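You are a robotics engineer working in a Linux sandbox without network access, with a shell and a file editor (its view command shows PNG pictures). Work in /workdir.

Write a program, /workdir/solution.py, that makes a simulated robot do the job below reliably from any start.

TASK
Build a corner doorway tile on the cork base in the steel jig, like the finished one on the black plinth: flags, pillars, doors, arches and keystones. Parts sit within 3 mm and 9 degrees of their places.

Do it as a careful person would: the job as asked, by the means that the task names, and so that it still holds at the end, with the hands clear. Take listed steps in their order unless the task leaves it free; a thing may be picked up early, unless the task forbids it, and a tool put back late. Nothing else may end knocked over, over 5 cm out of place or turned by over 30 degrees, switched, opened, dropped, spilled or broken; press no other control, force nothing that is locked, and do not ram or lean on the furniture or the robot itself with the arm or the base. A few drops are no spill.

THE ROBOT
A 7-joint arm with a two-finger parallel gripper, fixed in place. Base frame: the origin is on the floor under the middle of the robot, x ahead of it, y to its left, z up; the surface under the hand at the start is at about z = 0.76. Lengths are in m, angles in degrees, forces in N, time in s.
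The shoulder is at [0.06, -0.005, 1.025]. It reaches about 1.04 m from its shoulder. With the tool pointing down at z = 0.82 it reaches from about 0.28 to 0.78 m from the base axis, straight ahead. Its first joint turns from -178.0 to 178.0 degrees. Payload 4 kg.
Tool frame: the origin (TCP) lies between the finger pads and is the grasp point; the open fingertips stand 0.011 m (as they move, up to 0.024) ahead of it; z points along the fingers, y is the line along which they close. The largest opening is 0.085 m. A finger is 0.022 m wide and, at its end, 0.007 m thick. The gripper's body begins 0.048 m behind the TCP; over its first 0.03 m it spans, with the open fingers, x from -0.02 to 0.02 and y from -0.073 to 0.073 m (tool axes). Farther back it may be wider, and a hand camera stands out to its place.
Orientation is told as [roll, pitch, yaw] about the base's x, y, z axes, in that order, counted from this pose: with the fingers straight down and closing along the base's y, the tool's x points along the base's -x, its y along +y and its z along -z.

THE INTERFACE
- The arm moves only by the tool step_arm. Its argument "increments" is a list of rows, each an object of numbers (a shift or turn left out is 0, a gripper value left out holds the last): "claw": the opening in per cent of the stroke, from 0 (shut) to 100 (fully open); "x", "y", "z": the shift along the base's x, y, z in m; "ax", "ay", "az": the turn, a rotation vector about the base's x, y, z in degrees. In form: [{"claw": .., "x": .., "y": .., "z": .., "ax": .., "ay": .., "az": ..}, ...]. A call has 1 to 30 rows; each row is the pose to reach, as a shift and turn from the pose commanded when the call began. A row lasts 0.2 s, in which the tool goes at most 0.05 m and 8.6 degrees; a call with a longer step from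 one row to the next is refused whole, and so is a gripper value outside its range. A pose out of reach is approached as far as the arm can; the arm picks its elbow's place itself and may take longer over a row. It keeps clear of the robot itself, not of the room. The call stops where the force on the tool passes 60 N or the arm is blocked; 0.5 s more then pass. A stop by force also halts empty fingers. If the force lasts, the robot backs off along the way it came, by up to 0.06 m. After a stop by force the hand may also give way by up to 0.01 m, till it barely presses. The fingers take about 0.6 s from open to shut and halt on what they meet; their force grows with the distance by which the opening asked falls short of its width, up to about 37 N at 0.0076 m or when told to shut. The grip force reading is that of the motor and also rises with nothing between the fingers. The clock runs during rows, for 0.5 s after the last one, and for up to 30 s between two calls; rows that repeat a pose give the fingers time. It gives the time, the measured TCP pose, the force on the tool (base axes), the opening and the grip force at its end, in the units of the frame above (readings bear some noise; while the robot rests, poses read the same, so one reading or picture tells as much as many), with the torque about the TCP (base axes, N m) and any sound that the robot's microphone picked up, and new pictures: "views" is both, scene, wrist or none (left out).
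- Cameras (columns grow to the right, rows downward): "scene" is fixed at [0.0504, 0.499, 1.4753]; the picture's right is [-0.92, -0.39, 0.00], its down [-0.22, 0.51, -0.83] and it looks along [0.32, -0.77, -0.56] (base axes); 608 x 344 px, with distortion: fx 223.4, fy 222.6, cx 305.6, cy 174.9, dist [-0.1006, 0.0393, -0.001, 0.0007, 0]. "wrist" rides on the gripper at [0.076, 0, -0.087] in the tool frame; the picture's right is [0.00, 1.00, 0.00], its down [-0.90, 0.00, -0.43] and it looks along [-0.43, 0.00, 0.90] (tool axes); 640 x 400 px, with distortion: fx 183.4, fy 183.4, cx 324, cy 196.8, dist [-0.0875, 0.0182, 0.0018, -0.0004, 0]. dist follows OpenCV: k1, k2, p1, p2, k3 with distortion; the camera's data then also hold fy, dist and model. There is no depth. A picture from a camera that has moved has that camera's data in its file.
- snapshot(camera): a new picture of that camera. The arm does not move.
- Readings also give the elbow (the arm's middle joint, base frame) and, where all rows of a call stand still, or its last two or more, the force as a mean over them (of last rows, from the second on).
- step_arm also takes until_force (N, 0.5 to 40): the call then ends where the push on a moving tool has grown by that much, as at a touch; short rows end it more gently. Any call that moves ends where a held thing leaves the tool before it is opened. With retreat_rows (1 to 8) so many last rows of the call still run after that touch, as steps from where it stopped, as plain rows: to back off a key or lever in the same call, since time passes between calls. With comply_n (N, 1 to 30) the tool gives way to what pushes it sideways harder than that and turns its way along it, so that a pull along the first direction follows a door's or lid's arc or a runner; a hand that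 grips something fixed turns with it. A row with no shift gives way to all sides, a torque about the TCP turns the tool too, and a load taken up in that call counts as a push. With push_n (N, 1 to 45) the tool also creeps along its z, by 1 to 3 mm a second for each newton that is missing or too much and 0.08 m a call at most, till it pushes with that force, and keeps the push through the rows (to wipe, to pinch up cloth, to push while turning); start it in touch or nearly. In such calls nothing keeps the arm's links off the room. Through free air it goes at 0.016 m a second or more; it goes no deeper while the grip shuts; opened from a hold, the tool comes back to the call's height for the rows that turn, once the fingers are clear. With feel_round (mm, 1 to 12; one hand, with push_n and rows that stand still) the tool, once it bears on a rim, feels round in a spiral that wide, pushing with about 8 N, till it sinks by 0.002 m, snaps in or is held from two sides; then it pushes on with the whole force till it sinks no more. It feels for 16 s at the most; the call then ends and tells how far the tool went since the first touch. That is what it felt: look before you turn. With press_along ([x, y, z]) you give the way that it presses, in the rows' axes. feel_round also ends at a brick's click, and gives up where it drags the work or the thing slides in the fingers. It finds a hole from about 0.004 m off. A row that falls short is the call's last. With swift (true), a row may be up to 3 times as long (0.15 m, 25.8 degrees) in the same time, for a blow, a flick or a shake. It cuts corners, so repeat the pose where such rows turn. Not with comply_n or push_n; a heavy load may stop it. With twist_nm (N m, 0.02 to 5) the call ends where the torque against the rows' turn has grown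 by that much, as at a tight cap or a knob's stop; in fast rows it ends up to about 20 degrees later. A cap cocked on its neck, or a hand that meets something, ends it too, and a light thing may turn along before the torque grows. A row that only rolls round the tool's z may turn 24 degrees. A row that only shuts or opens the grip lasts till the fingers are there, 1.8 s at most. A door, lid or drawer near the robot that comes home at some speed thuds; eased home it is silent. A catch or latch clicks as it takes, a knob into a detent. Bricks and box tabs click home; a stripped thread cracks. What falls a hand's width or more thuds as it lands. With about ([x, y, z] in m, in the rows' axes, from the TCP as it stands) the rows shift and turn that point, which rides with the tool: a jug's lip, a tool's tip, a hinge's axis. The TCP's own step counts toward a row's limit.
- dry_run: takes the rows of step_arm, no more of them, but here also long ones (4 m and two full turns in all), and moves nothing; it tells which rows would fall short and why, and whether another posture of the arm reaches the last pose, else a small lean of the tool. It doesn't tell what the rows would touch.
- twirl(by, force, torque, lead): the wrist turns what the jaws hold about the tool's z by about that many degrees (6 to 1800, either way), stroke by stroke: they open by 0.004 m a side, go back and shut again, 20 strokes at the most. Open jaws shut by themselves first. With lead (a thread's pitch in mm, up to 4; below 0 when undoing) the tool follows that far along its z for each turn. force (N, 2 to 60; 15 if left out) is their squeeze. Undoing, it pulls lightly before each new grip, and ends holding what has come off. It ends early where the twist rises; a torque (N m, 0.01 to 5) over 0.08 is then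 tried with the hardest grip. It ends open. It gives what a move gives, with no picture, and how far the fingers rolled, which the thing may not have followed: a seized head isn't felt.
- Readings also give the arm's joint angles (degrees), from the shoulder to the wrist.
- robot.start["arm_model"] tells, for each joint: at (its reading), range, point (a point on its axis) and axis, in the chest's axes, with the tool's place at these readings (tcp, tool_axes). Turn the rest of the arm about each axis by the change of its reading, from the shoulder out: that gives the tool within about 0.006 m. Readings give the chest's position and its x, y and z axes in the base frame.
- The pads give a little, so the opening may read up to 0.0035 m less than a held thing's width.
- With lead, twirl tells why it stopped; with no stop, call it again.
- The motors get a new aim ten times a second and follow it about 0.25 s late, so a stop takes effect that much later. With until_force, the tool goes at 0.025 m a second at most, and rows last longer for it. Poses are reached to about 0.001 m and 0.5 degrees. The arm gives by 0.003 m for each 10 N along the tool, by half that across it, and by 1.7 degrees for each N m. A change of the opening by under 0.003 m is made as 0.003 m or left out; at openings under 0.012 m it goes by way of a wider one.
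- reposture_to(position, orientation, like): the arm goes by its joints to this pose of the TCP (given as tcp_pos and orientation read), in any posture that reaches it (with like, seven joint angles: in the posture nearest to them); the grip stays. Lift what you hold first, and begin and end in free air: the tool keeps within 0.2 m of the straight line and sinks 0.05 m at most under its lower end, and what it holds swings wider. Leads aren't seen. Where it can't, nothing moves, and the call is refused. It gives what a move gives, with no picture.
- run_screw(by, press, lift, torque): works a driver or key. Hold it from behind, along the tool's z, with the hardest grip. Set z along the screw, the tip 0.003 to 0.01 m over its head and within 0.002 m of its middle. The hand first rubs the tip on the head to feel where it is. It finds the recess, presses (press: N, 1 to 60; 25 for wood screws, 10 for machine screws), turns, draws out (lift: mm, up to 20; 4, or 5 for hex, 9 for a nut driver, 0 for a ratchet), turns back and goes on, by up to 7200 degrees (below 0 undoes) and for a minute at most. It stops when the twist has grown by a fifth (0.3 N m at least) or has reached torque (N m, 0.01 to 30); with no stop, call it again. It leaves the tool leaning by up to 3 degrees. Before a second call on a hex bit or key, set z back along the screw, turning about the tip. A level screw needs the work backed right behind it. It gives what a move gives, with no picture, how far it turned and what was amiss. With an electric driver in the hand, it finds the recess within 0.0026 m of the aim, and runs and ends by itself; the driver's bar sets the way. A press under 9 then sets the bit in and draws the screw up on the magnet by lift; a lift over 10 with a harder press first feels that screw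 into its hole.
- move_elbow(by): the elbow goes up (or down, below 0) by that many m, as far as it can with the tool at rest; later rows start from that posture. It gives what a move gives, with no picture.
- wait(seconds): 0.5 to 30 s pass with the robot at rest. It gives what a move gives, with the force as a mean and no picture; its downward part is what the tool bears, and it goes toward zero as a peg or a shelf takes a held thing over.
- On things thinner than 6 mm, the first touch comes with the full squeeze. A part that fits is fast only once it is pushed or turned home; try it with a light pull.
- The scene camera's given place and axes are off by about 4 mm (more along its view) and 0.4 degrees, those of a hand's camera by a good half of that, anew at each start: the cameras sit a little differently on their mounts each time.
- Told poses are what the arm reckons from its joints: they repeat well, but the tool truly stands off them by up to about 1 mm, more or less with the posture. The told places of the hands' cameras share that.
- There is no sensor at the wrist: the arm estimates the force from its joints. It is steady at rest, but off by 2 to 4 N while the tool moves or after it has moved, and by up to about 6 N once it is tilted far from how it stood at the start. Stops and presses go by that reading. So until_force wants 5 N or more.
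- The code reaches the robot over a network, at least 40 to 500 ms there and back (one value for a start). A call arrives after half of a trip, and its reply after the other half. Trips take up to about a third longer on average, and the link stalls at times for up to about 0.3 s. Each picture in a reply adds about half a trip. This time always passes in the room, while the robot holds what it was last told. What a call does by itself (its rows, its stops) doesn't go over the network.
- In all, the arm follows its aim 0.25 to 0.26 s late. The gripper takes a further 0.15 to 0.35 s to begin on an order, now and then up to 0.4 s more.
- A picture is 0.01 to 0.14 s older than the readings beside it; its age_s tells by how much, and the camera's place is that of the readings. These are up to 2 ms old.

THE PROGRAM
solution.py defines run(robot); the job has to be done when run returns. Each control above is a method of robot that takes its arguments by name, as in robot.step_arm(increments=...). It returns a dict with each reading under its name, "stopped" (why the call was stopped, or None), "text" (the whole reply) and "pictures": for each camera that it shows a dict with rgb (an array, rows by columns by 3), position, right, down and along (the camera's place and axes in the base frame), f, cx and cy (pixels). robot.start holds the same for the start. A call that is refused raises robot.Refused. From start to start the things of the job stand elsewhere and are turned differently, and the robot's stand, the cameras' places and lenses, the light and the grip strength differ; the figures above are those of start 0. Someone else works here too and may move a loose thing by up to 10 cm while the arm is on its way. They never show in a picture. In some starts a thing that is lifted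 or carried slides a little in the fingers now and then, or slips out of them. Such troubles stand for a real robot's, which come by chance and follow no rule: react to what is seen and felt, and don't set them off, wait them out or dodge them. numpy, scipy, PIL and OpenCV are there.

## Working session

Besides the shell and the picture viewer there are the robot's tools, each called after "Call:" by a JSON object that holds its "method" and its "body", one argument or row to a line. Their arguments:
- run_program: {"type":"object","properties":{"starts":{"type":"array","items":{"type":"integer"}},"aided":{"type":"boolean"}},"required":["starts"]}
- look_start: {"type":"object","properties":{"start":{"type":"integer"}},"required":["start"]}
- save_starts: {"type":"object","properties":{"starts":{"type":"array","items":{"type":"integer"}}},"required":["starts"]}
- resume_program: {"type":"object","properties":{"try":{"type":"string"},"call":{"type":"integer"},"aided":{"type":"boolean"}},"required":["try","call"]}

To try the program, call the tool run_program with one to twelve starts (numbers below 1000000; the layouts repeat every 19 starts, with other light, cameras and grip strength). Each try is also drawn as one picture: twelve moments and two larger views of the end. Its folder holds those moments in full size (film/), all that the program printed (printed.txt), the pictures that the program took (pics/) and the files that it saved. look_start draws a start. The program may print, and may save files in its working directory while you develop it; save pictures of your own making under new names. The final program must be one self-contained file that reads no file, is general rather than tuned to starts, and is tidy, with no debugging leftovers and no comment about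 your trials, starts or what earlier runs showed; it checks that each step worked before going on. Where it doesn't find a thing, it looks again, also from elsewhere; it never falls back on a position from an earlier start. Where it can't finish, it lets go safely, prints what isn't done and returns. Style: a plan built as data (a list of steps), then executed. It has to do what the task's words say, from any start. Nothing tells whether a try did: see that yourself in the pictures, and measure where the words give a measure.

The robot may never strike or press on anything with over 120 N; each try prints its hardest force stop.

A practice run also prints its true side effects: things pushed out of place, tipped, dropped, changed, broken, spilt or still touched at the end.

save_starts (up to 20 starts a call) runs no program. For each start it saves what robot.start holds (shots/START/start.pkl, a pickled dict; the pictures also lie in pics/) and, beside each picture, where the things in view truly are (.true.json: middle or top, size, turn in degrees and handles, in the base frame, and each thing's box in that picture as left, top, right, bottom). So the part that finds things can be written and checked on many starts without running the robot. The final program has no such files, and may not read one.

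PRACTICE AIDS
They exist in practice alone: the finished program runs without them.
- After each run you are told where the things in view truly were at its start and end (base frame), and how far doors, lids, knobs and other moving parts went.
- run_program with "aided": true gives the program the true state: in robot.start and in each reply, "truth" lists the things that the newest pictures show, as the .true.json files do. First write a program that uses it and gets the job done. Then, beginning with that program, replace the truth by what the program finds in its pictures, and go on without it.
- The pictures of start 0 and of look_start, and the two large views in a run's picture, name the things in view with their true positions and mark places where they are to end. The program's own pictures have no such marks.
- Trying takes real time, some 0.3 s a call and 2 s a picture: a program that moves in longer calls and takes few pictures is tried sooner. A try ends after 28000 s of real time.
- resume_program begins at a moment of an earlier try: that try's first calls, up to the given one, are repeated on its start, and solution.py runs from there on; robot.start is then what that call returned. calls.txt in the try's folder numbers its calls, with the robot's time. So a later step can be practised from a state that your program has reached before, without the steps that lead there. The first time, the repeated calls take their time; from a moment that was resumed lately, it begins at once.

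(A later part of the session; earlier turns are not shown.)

```bash
cd /workdir && ls && ls src dev && wc -l src/*.py && cat dev/build.sh
```

```text
data
data_bak1
data_bak2
dev
pics
runs
shots
solution.py
src
src_bak1
src_bak2
src_bak3
src_bak4
src_bak5
start0
dev:
absent.py
base.py
build.sh
chooses.py
collect.py
drops.py
drops2.py
ed.py
ex1.py
ex2.py
ex3.py
ex4.py
ex5.py
ex6.py
ex7.py
ex8.py
ex9.py
exam.py
fake.py
hand_obs.py
harness.py
harvest2.py
holds.py
imp.py
imp2.py
layouts.py
learn.py
learn2.py
lib.py
maps.py
motion.py
ontile.py
pack.py
peek.py
plantest.py
rep.py
resume.py
resurvey.py
seats.py
seats2.py
sheet.py
stand.py
tilts.py
v1.py
v2.py
v3.py
v4.py
v5.py
v6.py

src:
a_geometry.py
b_shapes.py
c_vision.py
d_search.py
e_arm.py
f_grasps.py
g_bench.py
h_job.py
y_patterns.py
  101 src/a_geometry.py
  173 src/b_shapes.py
  236 src/c_vision.py
  243 src/d_search.py
  125 src/e_arm.py
  207 src/f_grasps.py
  185 src/g_bench.py
  445 src/h_job.py
  104 src/y_patterns.py
 1819 total
#!/bin/bash
# build.sh [extra dev files...]
cd /workdir; cat src/*.py "$@" > solution.py; python3 -c "import ast;ast.parse(open('solution.py').read())"; wc solution.py
```

```bash
cd /workdir && cat src/h_job.py
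```

```text
# ---------------------------------------------------------------- doing the job

# (turn of the hand, TCP offset along and across, TCP height above the table) for the views of the jig
CALIBRATION_VIEWS = [(45, -10, 0, 140), (135, -10, 0, 140), (90, -76, 60, 190), (-90, -76, 60, 190),
                     (-135, -10, 0, 140), (-45, -10, 0, 140), (0, -76, 0, 140)]
# (camera's place in the jig's frame, TCP height above the table) for the views of the bench
SURVEY_VIEWS = ([(x, -100, 165) for x in range(-270, 381, 130)] + [(x, 90, 165) for x in range(380, -271, -130)]
                + [(-190, 0, 260), (60, 0, 260), (310, 0, 260)])
# (straight to the seat?, room beside each pad, room round the hand, leeway on the height of unknown things), best first
WAYS_TO_CHOOSE = [(True, 7, 4, 12), (True, 4, 2, 24), (False, 7, 4, 12), (False, 4, 2, 24), (True, 2.5, 0, 36), (False, 2.5, 0, 36)]


class Job:
    def __init__(self, robot):
        self.arm, self.bench, self.frame = Arm(robot), None, None
        self.held = self.grasp = None
        self.failed = []

    # ---- looking

    def locate_jig(self):
        arm, first = self.arm, heading(self.arm.pose.p - SHOULDER)
        for swing in (0, -40, 40, -80, 80):
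            bearing = np.clip(first + swing, -160, 160)
            arm.reposture(Pose(at_height(SHOULDER + rz(bearing) @ X * 450, TABLE + 290), facing(bearing)))
            found = find_jig(arm.look())
            if found.quality > 0.3:
                arm.move(arm.over(found.body.centre, heading(found.body.centre - SHOULDER), TABLE + 220))
                picture = arm.look()
                found = find_jig(picture)
                if found.quality > 0.5:
                    return found.body, picture
        raise Stuck('the jig is not in sight')

    def measure_jig(self):
        """Find the jig, calibrate the camera on it, and tell by the pegs which way it faces."""
        jig, picture = self.locate_jig()
        pictures, bearing = [picture], heading(jig.centre - SHOULDER)
        for roll, along, across, height in CALIBRATION_VIEWS:
            pose = Pose(at_height(jig.centre + rz(bearing + roll) @ [along, across, 0], TABLE + height), facing(bearing + roll))
            self.arm.move(within_reach(pose))
            pictures.append(self.arm.look())
        jig = calibrate(self.arm.camera, jig, pictures)
        turned = [jig.at(jig.pose @ level_pose(0, 0, 0, yaw)) for yaw in (0, 90, 180, 270)]
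        jig = max((refine(body, pictures, [], ON_TABLE, (), 1.0) for body in turned), key=merit).body
        return calibrate(self.arm.camera, jig, pictures), pictures

    def look_from(self, point, bearing, distance, height):
        eye, wrist = point + distance * rz(bearing) @ X, posture(self.arm.pose)[6]
        poses = [Pose(at_height(eye - facing(yaw) @ self.arm.camera.mount.p, height), facing(yaw)) for yaw in bearing + np.arange(-90, 91, 45)]
        self.glide(within_reach(min(poses, key=lambda pose: min(strain(pose), 5 + abs(posture(pose)[6]) / 50) + abs(posture(pose)[6] - wrist) / 200)), 85)
        return self.arm.look()

    def look_round(self, point):
        outward = heading(point - SHOULDER)
        return [self.look_from(point, outward + bearing, 65, point[2] + 80) for bearing in (-135, -45, 45, 135)]

    def rise_to_overview(self):
        pose = self.arm.over(self.frame.p, heading(self.frame.R[:, 1]), TABLE + 220)
        self.glide(pose, 85)
        if abs(self.arm.joints[2]) > 20:
            self.arm.reposture(self.arm.pose)

    def sweep(self):
        self.rise_to_overview()
        pictures = []
        for x, y, height in SURVEY_VIEWS:
            self.arm.move(self.arm.over(self.frame.apply(np.array([x, y, 0])), heading(self.frame.R[:, 1]), TABLE + height))
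            pictures.append(self.arm.look())
        return pictures

    def survey(self):
        """Look the whole bench over, and find every part that is not yet in its place."""
        if self.bench is None or self.bench.chart is None:
            jig, pictures = self.measure_jig()
            self.bench, self.frame = Bench(jig), jig.pose
            bench, sweep = self.bench, self.sweep()
            pictures += sweep
            bench.chart = Chart(self.frame.p, pictures)
            self.find_stock(pictures)
            bench.chart.first_views, bench.chart.first_known = sweep, bench.bodies()
        else:
            bench, pictures = self.bench, self.sweep()
            self.relocate_jig(pictures)
            bench.review(pictures)
            self.review_tile()
            self.find_strays(pictures)
            if bench.missing():
                self.find_stock(pictures)
        bench.chart.carve(pictures, bench.bodies())

    def review_tile(self):
        views = self.look_round(self.bench.jig.centre + 50 * UP)
        self.bench.refit_jig(views)
        self.bench.review_seats(views)

    def find_stock(self, pictures):
        bench = self.bench
        for body in bench.take_stock(pictures)[:20]:
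            if body.kind in bench.missing() and bench.is_free(body.centre):
                close = self.look_round(body.centre)
                bench.admit(bench.upright_at(body.centre, 16, lambda size: True, close))
                bench.find_doors(close)

    def find_strays(self, pictures):
        """Look for missing parts wherever something new shows, on the table first and then on the jig."""
        bench = self.bench
        bench.find_doors(pictures)
        if not bench.missing():
            return
        places, doubtful = bench.chart.suspects(pictures, bench.bodies()), []
        bench.chart.carve(pictures, bench.bodies())
        for place in places + [bench.jig.centre + 10 * UP]:
            if bench.missing() and bench.is_free(place):
                finds = [found for found in bench.lying_at(place, pictures) if is_sure(found, -0.1)]
                if not finds:
                    close = self.look_round(place)
                    finds = bench.lying_at(place, close) + bench.tumbled_at(place, close)
                finds = [found for found in finds if is_sure(found, 0.12) and not bench.chart.is_old(found)]
                bench.admit(finds)
                bench.find_doors(pictures)
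                doubtful += finds
        bench.admit(doubtful, 0.12)

    def relocate_jig(self, pictures):
        bench = self.bench
        bench.jig = lying('jig', bench.jig.pose.R, bench.jig.centre)
        try:
            bench.refit_jig(nearest_views(pictures, bench.jig.centre), freedom=ON_TABLE)
        except Surprise:
            guesses = [lying('jig', rz(yaw) @ bench.jig.pose.R, bench.jig.centre) for yaw in range(-40, 41, 8)]
            guess, _ = match(guesses, shifts_within(120, 4), nearest_views(pictures, bench.jig.centre), [], 4.0)[0]
            bench.jig = refine(guess, nearest_views(pictures, guess.centre), [], ON_TABLE, (5, 4, 3, 2), 2.0).body
            bench.refit_jig(nearest_views(pictures, guess.centre), freedom=ON_TABLE)

    # ---- moving

    def glide(self, goal, opening):
        """Take the empty hand to a pose, or as low over it as is safe."""
        start = self.arm.pose
        if self.bench.chart is None:
            return self.arm.move(goal, opening=opening)
        terrain = Terrain(self.bench.chart, self.bench.bodies(), 6)
        points = np.vstack([hand_points(round(width)) for width in (opening, self.arm.opening)])
        way = terrain.passage(start, goal, np.array([start.p, goal.p]), points, 12)
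        way = [within_reach(pose) for pose in way]
        if length(way[0].p - start.p) > 1:
            self.arm.move(way[0], pace=20)
        self.arm.move(*way[3:-1:3], way[-1], opening=opening)

    def carry(self, goal, margin=12):
        """Bring what is held over a pose of the tool, low over the table and round what stands on it."""
        start, terrain = self.arm.pose, Terrain(self.bench.chart, self.bench.bodies(), 4)
        points = np.vstack([hand_points(round(self.grasp.width)), self.held.pose.apply(self.held.shape.skin[::5])])
        radius = max(np.linalg.norm((self.held.corners @ pose.R.T)[:, :2], axis=1).max() for pose in (start, goal)) + 8
        level = Pose(at_height(goal.p, min(goal.p[2], start.p[2])), goal.R)
        for track in (terrain.route(start.p, goal.p, radius), np.array([start.p, goal.p])):
            way = terrain.passage(Pose(at_height(start.p, level.p[2]), start.R), level, track, points, margin)
            if strain(*way) < math.inf:
                break
        self.arm.move(*way[:-1:3], way[-1], pace=20)
        self.check_grip()

    # ---- handling parts

    def check_grip(self):
        if abs(self.arm.opening - self.grasp.width) > 3.2:
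            raise Surprise(f'the {self.held.kind} is not in the fingers as it should be')

    def take(self, part, grasp):
        arm, bench = self.arm, self.bench
        tool = part.pose @ grasp.tool
        inward = way_in(tool)
        above = part.corners[:, 2].max() + 12 - tool.apply(hand_points(round(grasp.opening)))[:, 2].min()
        ready = tool.shifted(above / inward[2] * inward)
        plumb = aligning(tool.R[:, 2], -UP) @ tool.R
        overhead = Pose(at_height(part.centre - plumb @ Camera.mount.p, part.corners[:, 2].max() + 45), plumb)
        aside = 60 * plumb[:, 1]
        pictures = []
        self.failed.append(tool)
        for pose in map(within_reach, (overhead.shifted(aside), overhead.shifted(-aside), ready)):
            if strain(pose) < math.inf:
                self.glide(pose, grasp.opening)
                pictures.append(arm.look())
        found = bench.reconsider(part, nearest_views(pictures, part.centre))
        if not is_sure(found, 0.15):
            raise Surprise(f'the {part.kind} is not where it was')
        bench.replace(part, found.body)
        if not bench.is_seen(found.body, pictures[-1]):
            raise Surprise(f'the {part.kind} has just been moved')
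        if found.body.kind != part.kind or length(found.body.centre - part.centre) > 4 or length(turn_between(part.pose.R, found.body.pose.R)) > 8:
            self.failed.pop()
            return False
        part, tool = found.body, found.body.pose @ grasp.tool
        arm.settle(tool.shifted((above - 6) / inward[2] * inward))
        if arm.move(tool, pace=5, guard=7):
            if length(arm.pose.p - tool.p) > 2.5:
                raise Surprise(f'the fingers met something at the {part.kind}')
            arm.rise(0.7)
        arm.grip(0)
        hold = arm.pose.inverse() @ part.pose
        R = aligning(hold.R @ grasp.tool.R[:, 1], Y) @ hold.R
        self.grasp, self.held = grasp, part.at(Pose(hold.apply(part.shape.centre) * [1, 0, 1] - R @ part.shape.centre, R))
        try:
            self.check_grip()
        except Surprise:
            self.release()
            raise
        self.failed.pop()
        bench.replace(part)
        return True

    def in_hand(self):
        return self.held.at(self.arm.pose @ self.held.pose)

    def measure_hold(self, picture):
        self.check_grip()
        tool = self.arm.pose
        pivot = tool.apply(UP * (tip_ahead(self.grasp.width) - (3 if self.held.kind in FLAGS else 10)))
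        part = as_held(self.in_hand(), pivot, way_in(tool), picture, self.bench.bodies())
        self.held = part.at(tool.inverse() @ part.pose)

    def release(self):
        arm, part = self.arm, self.in_hand()
        arm.grip(min(self.grasp.opening, max(self.grasp.width, arm.opening) + 8))
        self.held = None
        depth = part.corners[:, 2].max() - arm.pose.apply(hand_points(round(arm.opening)))[:, 2].min()
        arm.move(arm.pose.shifted(-way_in(arm.pose) * (max(depth, 0) + 12)), pace=10)

    def insert(self, step):
        """Lower the held part onto its seat, feeling it in where it catches; False if it has to be taken anew.

        A part that is wedged on its peg drags at the hand; it is let go and pressed home, lest the jig come up with it.
        """
        arm, bench = self.arm, self.bench
        for spiral in (1.5, 2.0, 2.5):
            self.carry(bench.seat(step).pose @ self.held.pose.inverse(), 12 if step.kind in FLAGS else 18)
            picture = arm.look()
            bench.refit_jig([picture], [self.in_hand()])
            self.measure_hold(picture)
            seat = bench.seat(step)
            goal = seat.pose @ self.held.pose.inverse()
            if angle_between(goal.R[:, 2], seat.pose.R @ self.grasp.tool.R[:, 2]) > 9 or strain(goal) == math.inf:
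                return False
            arm.settle(goal.shifted((self.in_hand().centre - seat.centre)[2] * UP))
            unloaded = arm.force[2]
            arm.move(arm.pose.shifted((goal.p[2] - 2.5 - arm.pose.p[2]) * UP), pace=5, guard=6)
            self.check_grip()
            if arm.pose.p[2] - goal.p[2] > step.drop:
                arm.feel_in(spiral)
                self.check_grip()
            off, lowest = arm.pose.p - goal.p, arm.pose
            home = off[2] < max(step.drop + 0.7, 3.5) and length(off[:2]) < 3.5
            if not home:
                arm.rise(10)
                if arm.force[2] > unloaded - 3.5:
                    continue
                arm.move(lowest, pace=5)
            bench.built.append(step)
            self.release()
            if not home:
                self.press(step)
            return True
        return False

    def free_spot(self, part, start, grasp, up, terrain, seating):
        """Where to put a part down with a side up, from the tool's pose that holds it, so that it can be taken again."""
        chart, bench, hold = self.bench.chart, self.bench, part.pose.inverse() @ start
        room, edge = (chart.CELL * ndimage.distance_transform_edt(mask)[::15, ::15] for mask in (terrain.heights <= TABLE, chart.table))
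        places = chart.places(*np.indices(chart.table.shape)[:, ::15, ::15])
        out, way = (np.linalg.norm((places - point)[..., :2], axis=-1) for point in (SHOULDER, part.centre))
        way = way + np.linalg.norm((places - bench.jig.centre)[..., :2], axis=-1)
        among_tools = self.frame.inverse().apply(places)[..., 1] - 20
        cost = way / 10 + np.maximum(0, [75 - room, 100 - edge, np.abs(out - 520) - 90, among_tools]).sum(0)
        cost[(room < part.shape.radius + 8) | (edge < 50)] = np.inf
        for index in np.argsort(cost, axis=None)[:min(60, np.isfinite(cost).sum())]:
            targets = resting(part.kind, places.reshape(-1, 3)[index], [up], 20)
            tools = [target.pose @ hold for target in targets]
            costs = [strain(tool, tool.shifted(60 * UP)) + abs(posture(tool)[6] - posture(start)[6]) / 400 for tool in tools]
            for k in np.argsort(costs)[:np.isfinite(costs).sum()]:
                lift = max(2, TABLE + 1 - tools[k].apply(hand_points(round(grasp.opening)))[:, 2].min())
                if lift < 8 and terrain.admits(tools[k].shifted(lift * UP), grasp) and (not seating or (
                        strain(*between(start.shifted(30 * UP), tools[k].shifted(30 * UP), 40)) < math.inf
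                        and leads_on(targets[k], seating, terrain))):
                    return targets[k]
        return None

    def set_down(self, target, blind=False):
        """Feel for the table with the held part, and let go just clear of it, so that the hand doesn't tip the part."""
        arm = self.arm
        self.carry(target.pose @ self.held.pose.inverse(), 40 if blind else 14)
        if not blind:
            self.measure_hold(arm.look())
        goal = target.pose @ self.held.pose.inverse()
        arm.move(Pose(at_height(goal.p, max(arm.pose.p[2], goal.p[2] + 8)), goal.R), pace=20)
        arm.move(goal.shifted(-(15 if blind else 6) * UP), pace=5, guard=5)
        self.check_grip()
        arm.rise(2)
        self.release()
        self.bench.loose.append(target)

    def put_aside(self, seating=()):
        """Put the held part down on a clear spot, as nearly as can be the way up that it is."""
        part, terrain = self.in_hand(), Terrain(self.bench.chart, self.bench.bodies(), 4)
        ups = [up for up in part.shape.rests if angle_between(part.pose.R @ up, UP) < 60]
        for up, then in itertools.product(sorted(ups, key=lambda up: -up @ part.pose.R[2]), (seating, ())):
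            target = self.free_spot(part, self.arm.pose, self.grasp, up, terrain, then)
            if target is not None:
                return self.set_down(target, blind=not seating)
        self.arm.move(self.arm.pose.shifted((TABLE - part.corners[:, 2].min()) * UP), pace=5, guard=5)
        self.release()

    def let_go(self):
        """Free the hand and raise it."""
        if self.held is not None and self.arm.opening > 2.5:
            self.grasp = self.grasp._replace(width=self.arm.opening)
            self.put_aside()
        self.held = None
        self.arm.rise(max(1, TABLE + 130 - self.arm.pose.p[2]))

    def drag_clear(self, part):
        """Draw a part that the jaws can't get round out into the open."""
        arm = self.arm
        tool, pull = way_to_drag(part, Terrain(self.bench.chart, self.bench.bodies(but=part), 0, 24))
        self.glide(tool.shifted(15 * UP), 0)
        arm.move(tool.shifted(-8 * UP), pace=5, guard=5)
        if arm.pose.p[2] - tool.p[2] < 4:
            pressed = arm.pose.shifted(-1.2 * UP)
            arm.move(pressed, pressed.shifted(pull), pace=4, guard=15)
        arm.rise(15)

    def choose(self, parts, seating):
        """One of some parts, its grasp, and where it has to be put down first if it can't go straight to its seat."""
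        bench = self.bench
        if length((parts[0].centre - bench.jig.centre)[:2]) < 70:
            parts = parts[:1]
        for (straight_in, slack, margin, leeway), part in itertools.product(WAYS_TO_CHOOSE, parts):
            terrain, ground = (Terrain(bench.chart, bench.bodies(but=part), *room) for room in ((margin, leeway), (4, 0)))
            if straight_in:
                direct = part.tilt < 0.1 and straight_to_seat(part, seating, terrain, slack, self.failed)
                if direct:
                    return part, *direct, None
                continue
            for grasp, up in ways_to_take(part, terrain, slack, self.failed, 14 / slack):
                target = self.free_spot(part, part.pose @ grasp.tool, grasp, up, ground, seating)
                if target is not None:
                    return part, part, grasp, target
        if not self.failed:
            return None
        self.failed.clear()
        return self.choose(parts, seating)

    def press(self, step):
        """Push a part that hangs above its seat home with the fingertips."""
        seat, (x, y, opening) = self.bench.seat(step), PRESSES.get(step.kind, (0, 0, 0))
        tool = seat.pose @ tool_for(np.array([x, y, seat.shape.high[2]]), self.grasp.tool.R, opening)
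        self.glide(tool.shifted(20 * UP), opening)
        self.arm.move(tool.shifted(-3 * UP), pace=5, guard=12)
        self.arm.rise(20)

    def confirm(self, step):
        """See that the part sits in its place, and that nothing else has moved."""
        bench, seat = self.bench, self.bench.seat(step)
        for presses_left in (2, 1, 0):
            views = [self.look_from(seat.centre, heading(bench.jig.pose.R[:, 0]) + bearing, 70, seat.centre[2] + 70) for bearing in (-90, 0)]
            bench.refit_jig(views)
            found, off, askew = bench.misplacement(step, views)
            rise = (found.body.centre - bench.seat(step).centre)[2]
            if not (presses_left and is_sure(found, 0.3) and off < 6 and rise > 1.3):
                break
            self.press(step)
        if not is_sure(found, 0.3) or off > 2.6 or askew > 8:
            bench.built.remove(step)
            raise Surprise(f'the {step.name} does not sit right')
        self.failed.clear()
        if not self.left_to_do():
            self.review_tile()
            if self.left_to_do():
                raise Surprise('a part has left its place')
        self.rise_to_overview()
        picture = self.arm.look()
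        if not all(bench.is_seen(body, picture) for body in bench.loose):
            raise Surprise('a loose part has moved')

    def attempt(self, step):
        bench = self.bench
        seating = seating_grasps(step, bench.seat(step), bench.jig.centre, Terrain(bench.chart, bench.bodies(), 4, 12))
        if not seating:
            raise Stuck(f'the seat of the {step.name} is out of reach')
        parts = sorted((body for body in bench.loose if body.kind == step.kind), key=lambda body: length(body.centre - bench.jig.centre))
        if not parts:
            raise Surprise(f'no {step.kind} is in sight')
        choice = self.choose(parts, seating)
        if choice is None:
            self.drag_clear(parts[0])
            raise Surprise(f'the {step.kind} lay where the jaws could not take it')
        known, part, grasp, target = choice
        bench.replace(known, part)
        if not self.take(part, grasp):
            return
        if target is not None:
            self.set_down(target)
        elif self.insert(step):
            self.confirm(step)
        else:
            self.put_aside(seating)

    def left_to_do(self):
        return [step for step in PLAN if self.bench is None or step not in self.bench.built]

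    def build(self):
        attempts, unsure = Counter(), True
        while self.left_to_do():
            step = self.left_to_do()[0]
            attempts[step] += 1
            if attempts[step] > 16:
                raise Stuck(f'the {step.name} failed again and again')
            try:
                if unsure:
                    self.let_go()
                    self.survey()
                    unsure = False
                else:
                    self.attempt(step)
            except (Surprise, self.arm.robot.Refused) as what:
                print(f'{step.name}: {what}')
                unsure = True


def run(robot):
    job = Job(robot)
    try:
        job.build()
    except Exception as why:
        print(f'Stopped: {why}.')
    for _ in range(3):
        try:
            job.let_go()
            break
        except (Surprise, robot.Refused) as what:
            print(f'Letting go: {what}')
    undone = [step.name for step in job.left_to_do()]
    print('Not done: ' + ', '.join(undone) if undone else 'The tile is built.')
```

```bash
cd /workdir && cat src/a_geometry.py src/e_arm.py src/g_bench.py
```

```text
"""Build a corner doorway tile on the cork base in the steel jig.

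The hand camera finds the jig and the parts by fitting drawn models of them to its pictures. PLAN lists the parts
in the order in which they go in. Each is looked at closely, taken, measured in the fingers, lowered onto its seat
by touch, and then checked by sight. After any surprise the bench is looked over anew; a part that has fallen is
stood upright again before it is seated.

Lengths are in mm, angles in degrees and forces in N; poses are in the robot's base frame unless said otherwise.
"""
import base64
import bz2
import functools
import itertools
import math
from collections import Counter, namedtuple

import cv2
import numpy as np
from scipy import ndimage
from scipy.spatial import ConvexHull, cKDTree
from scipy.spatial.transform import Rotation

TABLE = 760.0
SHOULDER = np.array([60.0, 0.0, 1025.0])
X, Y, UP = np.eye(3)
FLAT = np.array([1.0, 1.0, 0.0])


# ---------------------------------------------------------------- geometry

def turn(vector):
    return Rotation.from_rotvec(vector, degrees=True).as_matrix()


def rz(angle):
    c, s = math.cos(math.radians(angle)), math.sin(math.radians(angle))
    return np.array([[c, -s, 0], [s, c, 0], [0, 0, 1.0]])


def ry(angle):
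    c, s = math.cos(math.radians(angle)), math.sin(math.radians(angle))
    return np.array([[c, 0, s], [0, 1.0, 0], [-s, 0, c]])


def turn_between(a, b):
    return Rotation.from_matrix(b @ a.T).as_rotvec(degrees=True)


def length(v):
    return float(np.linalg.norm(v))


def unit(v):
    return v / length(v)


def heading(v):
    return math.degrees(math.atan2(v[1], v[0]))


def angle_between(a, b):
    return math.degrees(math.atan2(length(np.cross(a, b)), a @ b))


def wrap(angle, period=360.0):
    return (angle + period / 2) % period - period / 2


def at_height(p, z):
    return np.array([p[0], p[1], z], float)


def aligning(a, b):
    """The shortest turn that takes the direction a to b."""
    axis = np.cross(a, b)
    if length(axis) < 1e-6:
        axis = np.cross(a, np.eye(3)[np.argmin(np.abs(a))])
    return turn(unit(axis) * angle_between(a, b))


class Pose(namedtuple('Pose', 'p R')):
    def __matmul__(self, other):
        return Pose(self.p + self.R @ other.p, self.R @ other.R)

    def inverse(self):
        return Pose(-self.R.T @ self.p, self.R.T)

    def apply(self, points):
        return points @ self.R.T + self.p

    def shifted(self, by):
        return Pose(self.p + by, self.R)

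    def twisted(self, twist, about):
        """Shifted by twist[:3] and turned by twist[3:] (radians) about a point."""
        R = Rotation.from_rotvec(twist[3:]).as_matrix()
        return Pose(about + twist[:3] + R @ (self.p - about), R @ self.R)


def level_pose(x, y, z, yaw):
    return Pose(np.array([x, y, z], float), rz(yaw))


# ---------------------------------------------------------------- the arm

DOWN = np.diag([-1.0, 1.0, -1.0])
UPPER_ARM, FOREARM, WRIST = 420.8, 314.3, 309.5


class Surprise(Exception):
    """Things are not as they were believed to be."""


class Stuck(Exception):
    """There is no way to go on."""


def facing(yaw):
    """Fingers down, the camera's side towards a heading."""
    return rz(yaw + 180) @ DOWN


def posture(pose):
    """The joint angles for a tool pose with the elbow straight up."""
    w = pose.p - WRIST * pose.R[:, 2] - SHOULDER
    q4 = math.acos(np.clip((w @ w - UPPER_ARM ** 2 - FOREARM ** 2) / (2 * UPPER_ARM * FOREARM), -1, 1))
    q2 = math.atan2(math.hypot(w[0], w[1]), w[2]) - math.atan2(FOREARM * math.sin(q4), UPPER_ARM + FOREARM * math.cos(q4))
    q1, q2, q4 = heading(w), math.degrees(q2), math.degrees(q4)
    m = ry(-q2 - q4) @ rz(-q1) @ pose.R @ rz(180)
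    return np.array([q1, q2, 0, q4, -heading(m[:, 2]), math.degrees(math.acos(np.clip(m[2, 2], -1, 1))), -heading([-m[2, 0], m[2, 1]])])


def blend(start, goal, share, place):
    """A pose at a place, turned part of the way from start to goal without passing the last joint's stop."""
    lean = turn_between(np.eye(3), aligning(start.R[:, 2], goal.R[:, 2]))
    pose = Pose(place, turn(share * lean) @ start.R)
    roll = (1 - share) * posture(start)[6] + share * posture(goal)[6]
    return Pose(place, pose.R @ rz(posture(pose)[6] - roll))


def strain(*poses):
    """How awkward poses are for the arm; infinite if one is out of reach."""
    total = 0.0
    for q in map(posture, poses):
        if not (14 < q[3] < 138 and abs(q[4]) < 95 and 22 < q[5] < 112 and abs(q[6]) < 166):
            return math.inf
        total += (max(0, 45 - q[3]) / 30) ** 2 + (max(0, 45 - q[5]) / 20) ** 2 + (q[4] / 100) ** 4 + (q[6] / 160) ** 4
    return total / len(poses)


def within_reach(pose):
    """The pose, brought nearer or farther if it has to be."""
    outward = unit((pose.p - SHOULDER) * FLAT)
    nearby = (pose.shifted(shift * outward) for shift in sorted(range(-400, 300, 10), key=abs))
    return next((other for other in nearby if strain(other) < math.inf), pose)


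def between(start, goal, pace):
    """Poses along the straight line to goal."""
    for count in itertools.count(max(1, math.ceil(length(goal.p - start.p) / pace))):
        poses = [blend(start, goal, s, start.p + (goal.p - start.p) * s) for s in np.linspace(0, 1, count + 1)]
        if all(length(turn_between(a.R, b.R)) <= 8 for a, b in zip(poses, poses[1:])) or count > 80:
            return poses[1:]


class Arm:
    def __init__(self, robot):
        self.robot, self.camera = robot, Camera()
        told = told_pose(robot.start['pictures']['wrist']) @ Camera.mount.inverse()
        self.reading_offset = told.p - 1000 * np.array(robot.start['tcp_pos'])
        self.note(robot.start)

    def note(self, reply):
        R = Rotation.from_euler('xyz', reply['orientation'], degrees=True).as_matrix() @ DOWN
        self.pose = Pose(1000 * np.array(reply['tcp_pos']) + self.reading_offset, R)
        self.opening, self.joints, self.force = 1000 * reply['grip_width'], reply['joint angles'], reply['ft_force']
        return reply['stopped']

    def move(self, *stops, pace=40, opening=None, guard=None):
        """Go through poses. With a guard, stop where the push has grown by that force, and tell if it did."""
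        way = [self.pose]
        for stop in stops:
            way += between(way[-1], stop, pace)
        for first in range(1, len(way), 30):
            leg = way[first:first + 30]
            changes = [np.r_[(pose.p - self.pose.p) / 1000, turn_between(self.pose.R, pose.R)] for pose in leg]
            rows = [dict(zip(('x', 'y', 'z', 'ax', 'ay', 'az'), change.tolist())) for change in changes]
            if opening is not None:
                rows[0]['claw'] = min(100.0, opening / 0.85)
            stopped = self.note(self.robot.step_arm(increments=rows, **({'until_force': guard} if guard else {})))
            if stopped and guard and 'force' in stopped:
                return True
            if stopped or length(leg[-1].p - self.pose.p) > 15 or length(turn_between(self.pose.R, leg[-1].R)) > 6:
                raise Surprise(stopped or 'the arm fell short')
        return False

    def settle(self, pose):
        """Go gently to a pose, and correct what the arm falls short by."""
        for _ in range(4):
            if self.move(pose, pace=5, guard=9):
                raise Surprise('the hand met something')
            if length((pose.p - self.pose.p)[:2]) < 0.4:
                break

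    def rise(self, by):
        self.move(self.pose.shifted(by * UP), pace=20)

    def feel_in(self, width):
        self.note(self.robot.step_arm(increments=[{}, {}], push_n=8, feel_round=width, press_along=[0, 0, -1]))
        self.rise(2)

    def grip(self, opening):
        self.note(self.robot.step_arm(increments=[{'claw': min(100.0, opening / 0.85)}]))

    def reposture(self, pose):
        angles = Rotation.from_matrix(pose.R @ DOWN).as_euler('xyz', degrees=True)
        self.note(self.robot.reposture_to(position=(pose.p / 1000).tolist(), orientation=angles.tolist(), like=posture(pose).tolist()))

    def look(self):
        picture = Picture(self.robot.snapshot(camera='wrist')['pictures']['wrist'], self.camera, self.opening)
        self.pose = picture.tool
        return picture

    def over(self, point, yaw, height):
        """The pose that holds the camera over a point with the TCP at a height."""
        return within_reach(Pose(at_height(point - facing(yaw) @ self.camera.mount.p, height), facing(yaw)))


# ---------------------------------------------------------------- the plan, and what is known of the bench

# place and yaw: the seat, in the jig's frame. hand_yaws and fingertips: the grasp, in the part's frame.
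# drop: how far above its seat the part may be let go (the last flag's neighbours stop the fingers).
Step = namedtuple('Step', 'name kind place yaw hand_yaws fingertips drop')
PLAN = [
    Step('inner flag', 'plain flag', (19, -19, 12), 0, (0, 90), (0, 0, 1.8), 1.8),
    Step('first jamb flag', 'holed flag', (19, 19, 12), -90, (0,), (-8, 0, 1.8), 1.8),
    Step('second jamb flag', 'holed flag', (-19, -19, 12), 90, (90,), (0, 8, 1.8), 1.8),
    Step('corner flag', 'holed flag', (-19, 19, 12), 0, (0,), (-8, 0, 4), 6.5),
    Step('corner pillar', 'pillar', (-28.5, 28.5, 21), 0, (0, 90), (0, 0, 45), 1.8),
    Step('first jamb', 'jamb', (28.5, 28.5, 21), 0, (0,), (0, 0, 22), 1.8),
    Step('second jamb', 'jamb', (-28.5, -28.5, 21), -90, (0,), (0, 0, 22), 1.8),
    Step('first door', 'door', (0, 28.5, 21), 0, (0,), (0, 0, 36), 1.8),
    Step('second door', 'door', (-28.5, 0, 21), -90, (0,), (0, 0, 36), 1.8),
    Step('first arch', 'arch', (8, 28.5, 69), 0, (0,), (8, 0, 8), 1.8),
    Step('second arch', 'arch', (-28.5, -8, 69), -90, (0,), (8, 0, 8), 1.8),
    Step('first keystone', 'keystone', (0, 28.5, 85), 0, (0,), (0, 0, 4), 1.8),
    Step('second keystone', 'keystone', (-28.5, 0, 85), -90, (0,), (0, 0, 4), 1.8),
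]
# where to press a part that has a peg off its middle, and how far to open the fingers round that peg
PRESSES = {'holed flag': (-9.5, 9.5, 11), 'arch': (17, 0, 0)}


def bears(step, other):
    """Whether the part of one step lies under that of another."""
    apart = np.subtract(other.place, step.place)
    return apart[2] > 0 and length(apart[:2]) < 40


def is_sure(found, discount=0.0):
    usual = {'door': 0.4, 'keystone': 0.66}.get(found.body.kind, 0.6 if found.body.tilt < 5 else 0.5)
    return found.quality > usual - discount


def is_steady(body):
    return any(angle_between(body.pose.R[2], up) < 0.1 for up in body.shape.rests)


def find_jig(picture):
    """The jig, up to quarter turns, anywhere in a picture from above."""
    guesses = [lying('jig', rz(yaw), picture.pose.p) for yaw in range(0, 90, 10)]
    guess, _ = match(guesses, shifts_within(480, 4), [picture], [], 4.0)[0]
    return refine(guess, [picture], [], ON_TABLE, (6, 5, 4, 3, 2, 2, 1), 2.0)


class Bench:
    def __init__(self, jig):
        self.jig, self.loose, self.built, self.chart = jig, [], [], None

    def seat(self, step):
        return Body(step.kind, self.jig.pose @ level_pose(*step.place, step.yaw))

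    def assembly(self, but=None):
        return [self.jig] + [self.seat(step) for step in self.built if step != but]

    def bodies(self, but=None):
        return self.assembly(but) + [body for body in self.loose if body is not but]

    def replace(self, body, *by):
        self.loose = [other for other in self.loose if other is not body] + list(by)

    def wanted(self):
        return Counter(step.kind for step in PLAN if step not in self.built)

    def missing(self):
        lacking = list(self.wanted() - Counter(body.kind for body in self.loose))
        return lacking + ['holder'] * ('door' in lacking and not self.holders())

    def holders(self):
        return [body for body in self.loose if body.kind == 'holder']

    def refit_jig(self, views, held=(), freedom=LEVEL):
        crops = [Crop(view, self.jig.centre + 20 * UP, 100, 0.8, self.loose + list(held)) for view in views]
        found = fit(self.assembly(), crops, freedom, (2, 1, 0.5, 0, 0))
        if found.quality < 0.45:
            raise Surprise('the jig is not where it was')
        self.jig = found.body

    def misplacement(self, step, views):
        """The part as it is seen at a seat, and how far it is off in mm and in degrees; only a clear departure counts."""
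        seat = self.seat(step)
        crops = [Crop(view, seat.centre, seat.shape.radius + 12, 0.8, self.bodies(but=step)) for view in views]
        still, moved = (fit([seat], crops, ANY_WAY, softnesses) for softnesses in ((), (1.5, 1, 1, 0.5, 0, 0)))
        found = moved if moved.quality > still.quality + 0.04 and (moved.body.centre - seat.centre)[2] > -2.5 else still
        return found, length(found.body.centre - seat.centre), length(turn_between(seat.pose.R, found.body.pose.R))

    def reconsider(self, body, views):
        """Fit a loose body anew, against those poses and parts that look most like it, and as if propped on something."""
        others = self.bodies(but=body)
        found = refine(body, views, others, ON_TABLE if is_steady(body) else ANY_WAY)
        if views and body.kind not in ('door', 'holder') and found.quality > 0:
            kinds = [kind for kind in FLAGS if kind == body.kind or kind in self.wanted()] if body.kind in FLAGS else [body.kind]
            rivals = [rival for kind in kinds for rival in quarter_turned(found.body, kind)]
            rival = identify(rivals or [found.body], shifts_within(1, 1), views, others, ON_TABLE, 12 if body.kind == 'keystone' else 3)
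            found = rival if merit(rival) > (1.01 if is_steady(body) else 0.98) * merit(found) else found
        propped = refine(found.body, views, others, ANY_WAY, (2, 1.5, 1, 1, 0.5, 0.5, 0, 0))
        return propped if propped.quality > max(0, found.quality) + 0.04 and (propped.body.centre - found.body.centre)[2] > 2 else found

    def is_seen(self, body, picture):
        """False if the picture is clearly better explained without the body."""
        if picture.shows(body.corners) < 0.9:
            return True
        others = [other for other in self.bodies() if length(other.centre - body.centre) > 0.01]
        without, within = Crop(picture, body.centre, body.shape.radius + 8, 1.2, others).costs([body])
        return within < 1.1 * without + 20

    def review(self, pictures):
        """Keep only the loose things that new pictures bear out."""
        for body in list(self.loose):
            found = self.reconsider(body, nearest_views(pictures, body.centre))
            self.replace(body, *([found.body] if is_sure(found, 0.1) else []))

    def review_seats(self, views):
        """Strike off parts that have left their seats, from the top down, and count those that have come to sit in theirs."""
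        for step in self.built[::-1]:
            if not any(bears(step, other) for other in self.built):
                found, off, askew = self.misplacement(step, views)
                if found.quality < 0 or (found.quality > 0.5 and (off > 4 or askew > 12)):
                    self.built.remove(step)
        for step in PLAN:
            ready = all(other in self.built for other in PLAN if bears(other, step))
            if ready and step not in self.built and step.kind in self.missing():
                found, off, askew = self.misplacement(step, views)
                if is_sure(found, 0.15) and off < 2.2 and askew < 6:
                    self.built.append(step)
                else:
                    self.admit([found])
        surplus = Counter(body.kind for body in self.loose) - self.wanted() - Counter(['holder'])
        self.loose = [body for body in self.loose if body.kind not in surplus]

    def admit(self, finds, discount=0.0):
        """Take the finds that are sure and still wanted, the best first."""
        for found in sorted(finds, key=lambda found: -found.quality):
            if is_sure(found, discount) and found.body.kind in self.missing() and self.is_free(found.body.centre):
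                self.loose.append(found.body)

    def is_free(self, place):
        return all(length((body.centre - place)[:2]) > 14 for body in self.loose)

    def upright_at(self, place, reach, fits, pictures):
        """The best fit of a missing thing that stands about a place, of those whose size fits."""
        guesses = [guess for kind in self.missing() if kind != 'door' and fits(plan_size(kind)) for guess in resting(kind, place, [UP])]
        return self.best_of(guesses, shifts_within(reach, 2), pictures)

    def best_of(self, guesses, shifts, pictures, freedom=ON_TABLE):
        views = nearest_views(pictures, guesses[0].centre) if guesses else []
        return [identify(guesses, shifts, views, self.bodies(), freedom)] if views else []

    def find_doors(self, pictures):
        for holder, side in itertools.product(self.holders(), (-21, 21)):
            door = Body('door', holder.pose @ level_pose(0, side, 5, 0))
            if 'door' in self.missing() and self.is_free(door.centre):
                found = refine(door, nearest_views(pictures, door.centre), self.bodies(), ON_TABLE, (3, 2, 1, 1, 0.5, 0, 0))
                if is_sure(found, 0.15):
                    self.loose.append(found.body)

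    def take_stock(self, pictures):
        """Find the parts as they are laid out, first those that stand alone; give back the finds that are in doubt."""
        self.chart.carve(pictures, self.bodies())
        finds = [found for blob in self.chart.blobs() if length(blob.centre - self.jig.centre) < 520
                 for found in self.upright_at(blob.centre, 14, lambda size: np.all(np.abs(blob.size - size - 10) < 20), pictures)]
        self.admit(finds)
        self.find_doors(pictures)
        self.chart.carve(pictures, self.bodies())
        for blob in self.chart.blobs():
            for place in tiles(blob.places, 32):
                if blob.size[1] < 170 and length(place - self.jig.centre) < 450:
                    finds += self.upright_at(place, 22, lambda size: np.all(size < blob.size + 10), pictures)
        self.admit(finds)
        self.find_doors(pictures)
        return [found.body for found in sorted(finds, key=lambda found: -found.quality) if is_sure(found, 0.25)]

    def lying_at(self, place, pictures):
        """The best fits of missing things that rest about a place, on the table or on the jig, whichever side is up."""
        guesses = [guess for kind in self.missing() for guess in resting(kind, place, SHAPES[kind].rests)]
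        floors = FLOORS if length((place - self.jig.centre)[:2]) < 70 else FLOORS[:1]
        return [found for floor in floors for found in self.best_of(guesses, shifts_within(24, 2, [floor]), pictures)]

    def tumbled_at(self, place, pictures):
        """The best fits of missing parts that lie on or against something about a place."""
        shifts = shifts_within(21, 3, range(-15, 16, 3))
        return [found for kind in self.missing() if kind != 'holder' for found in self.best_of(tumbled(kind, place), shifts, pictures, ANY_WAY)]
```

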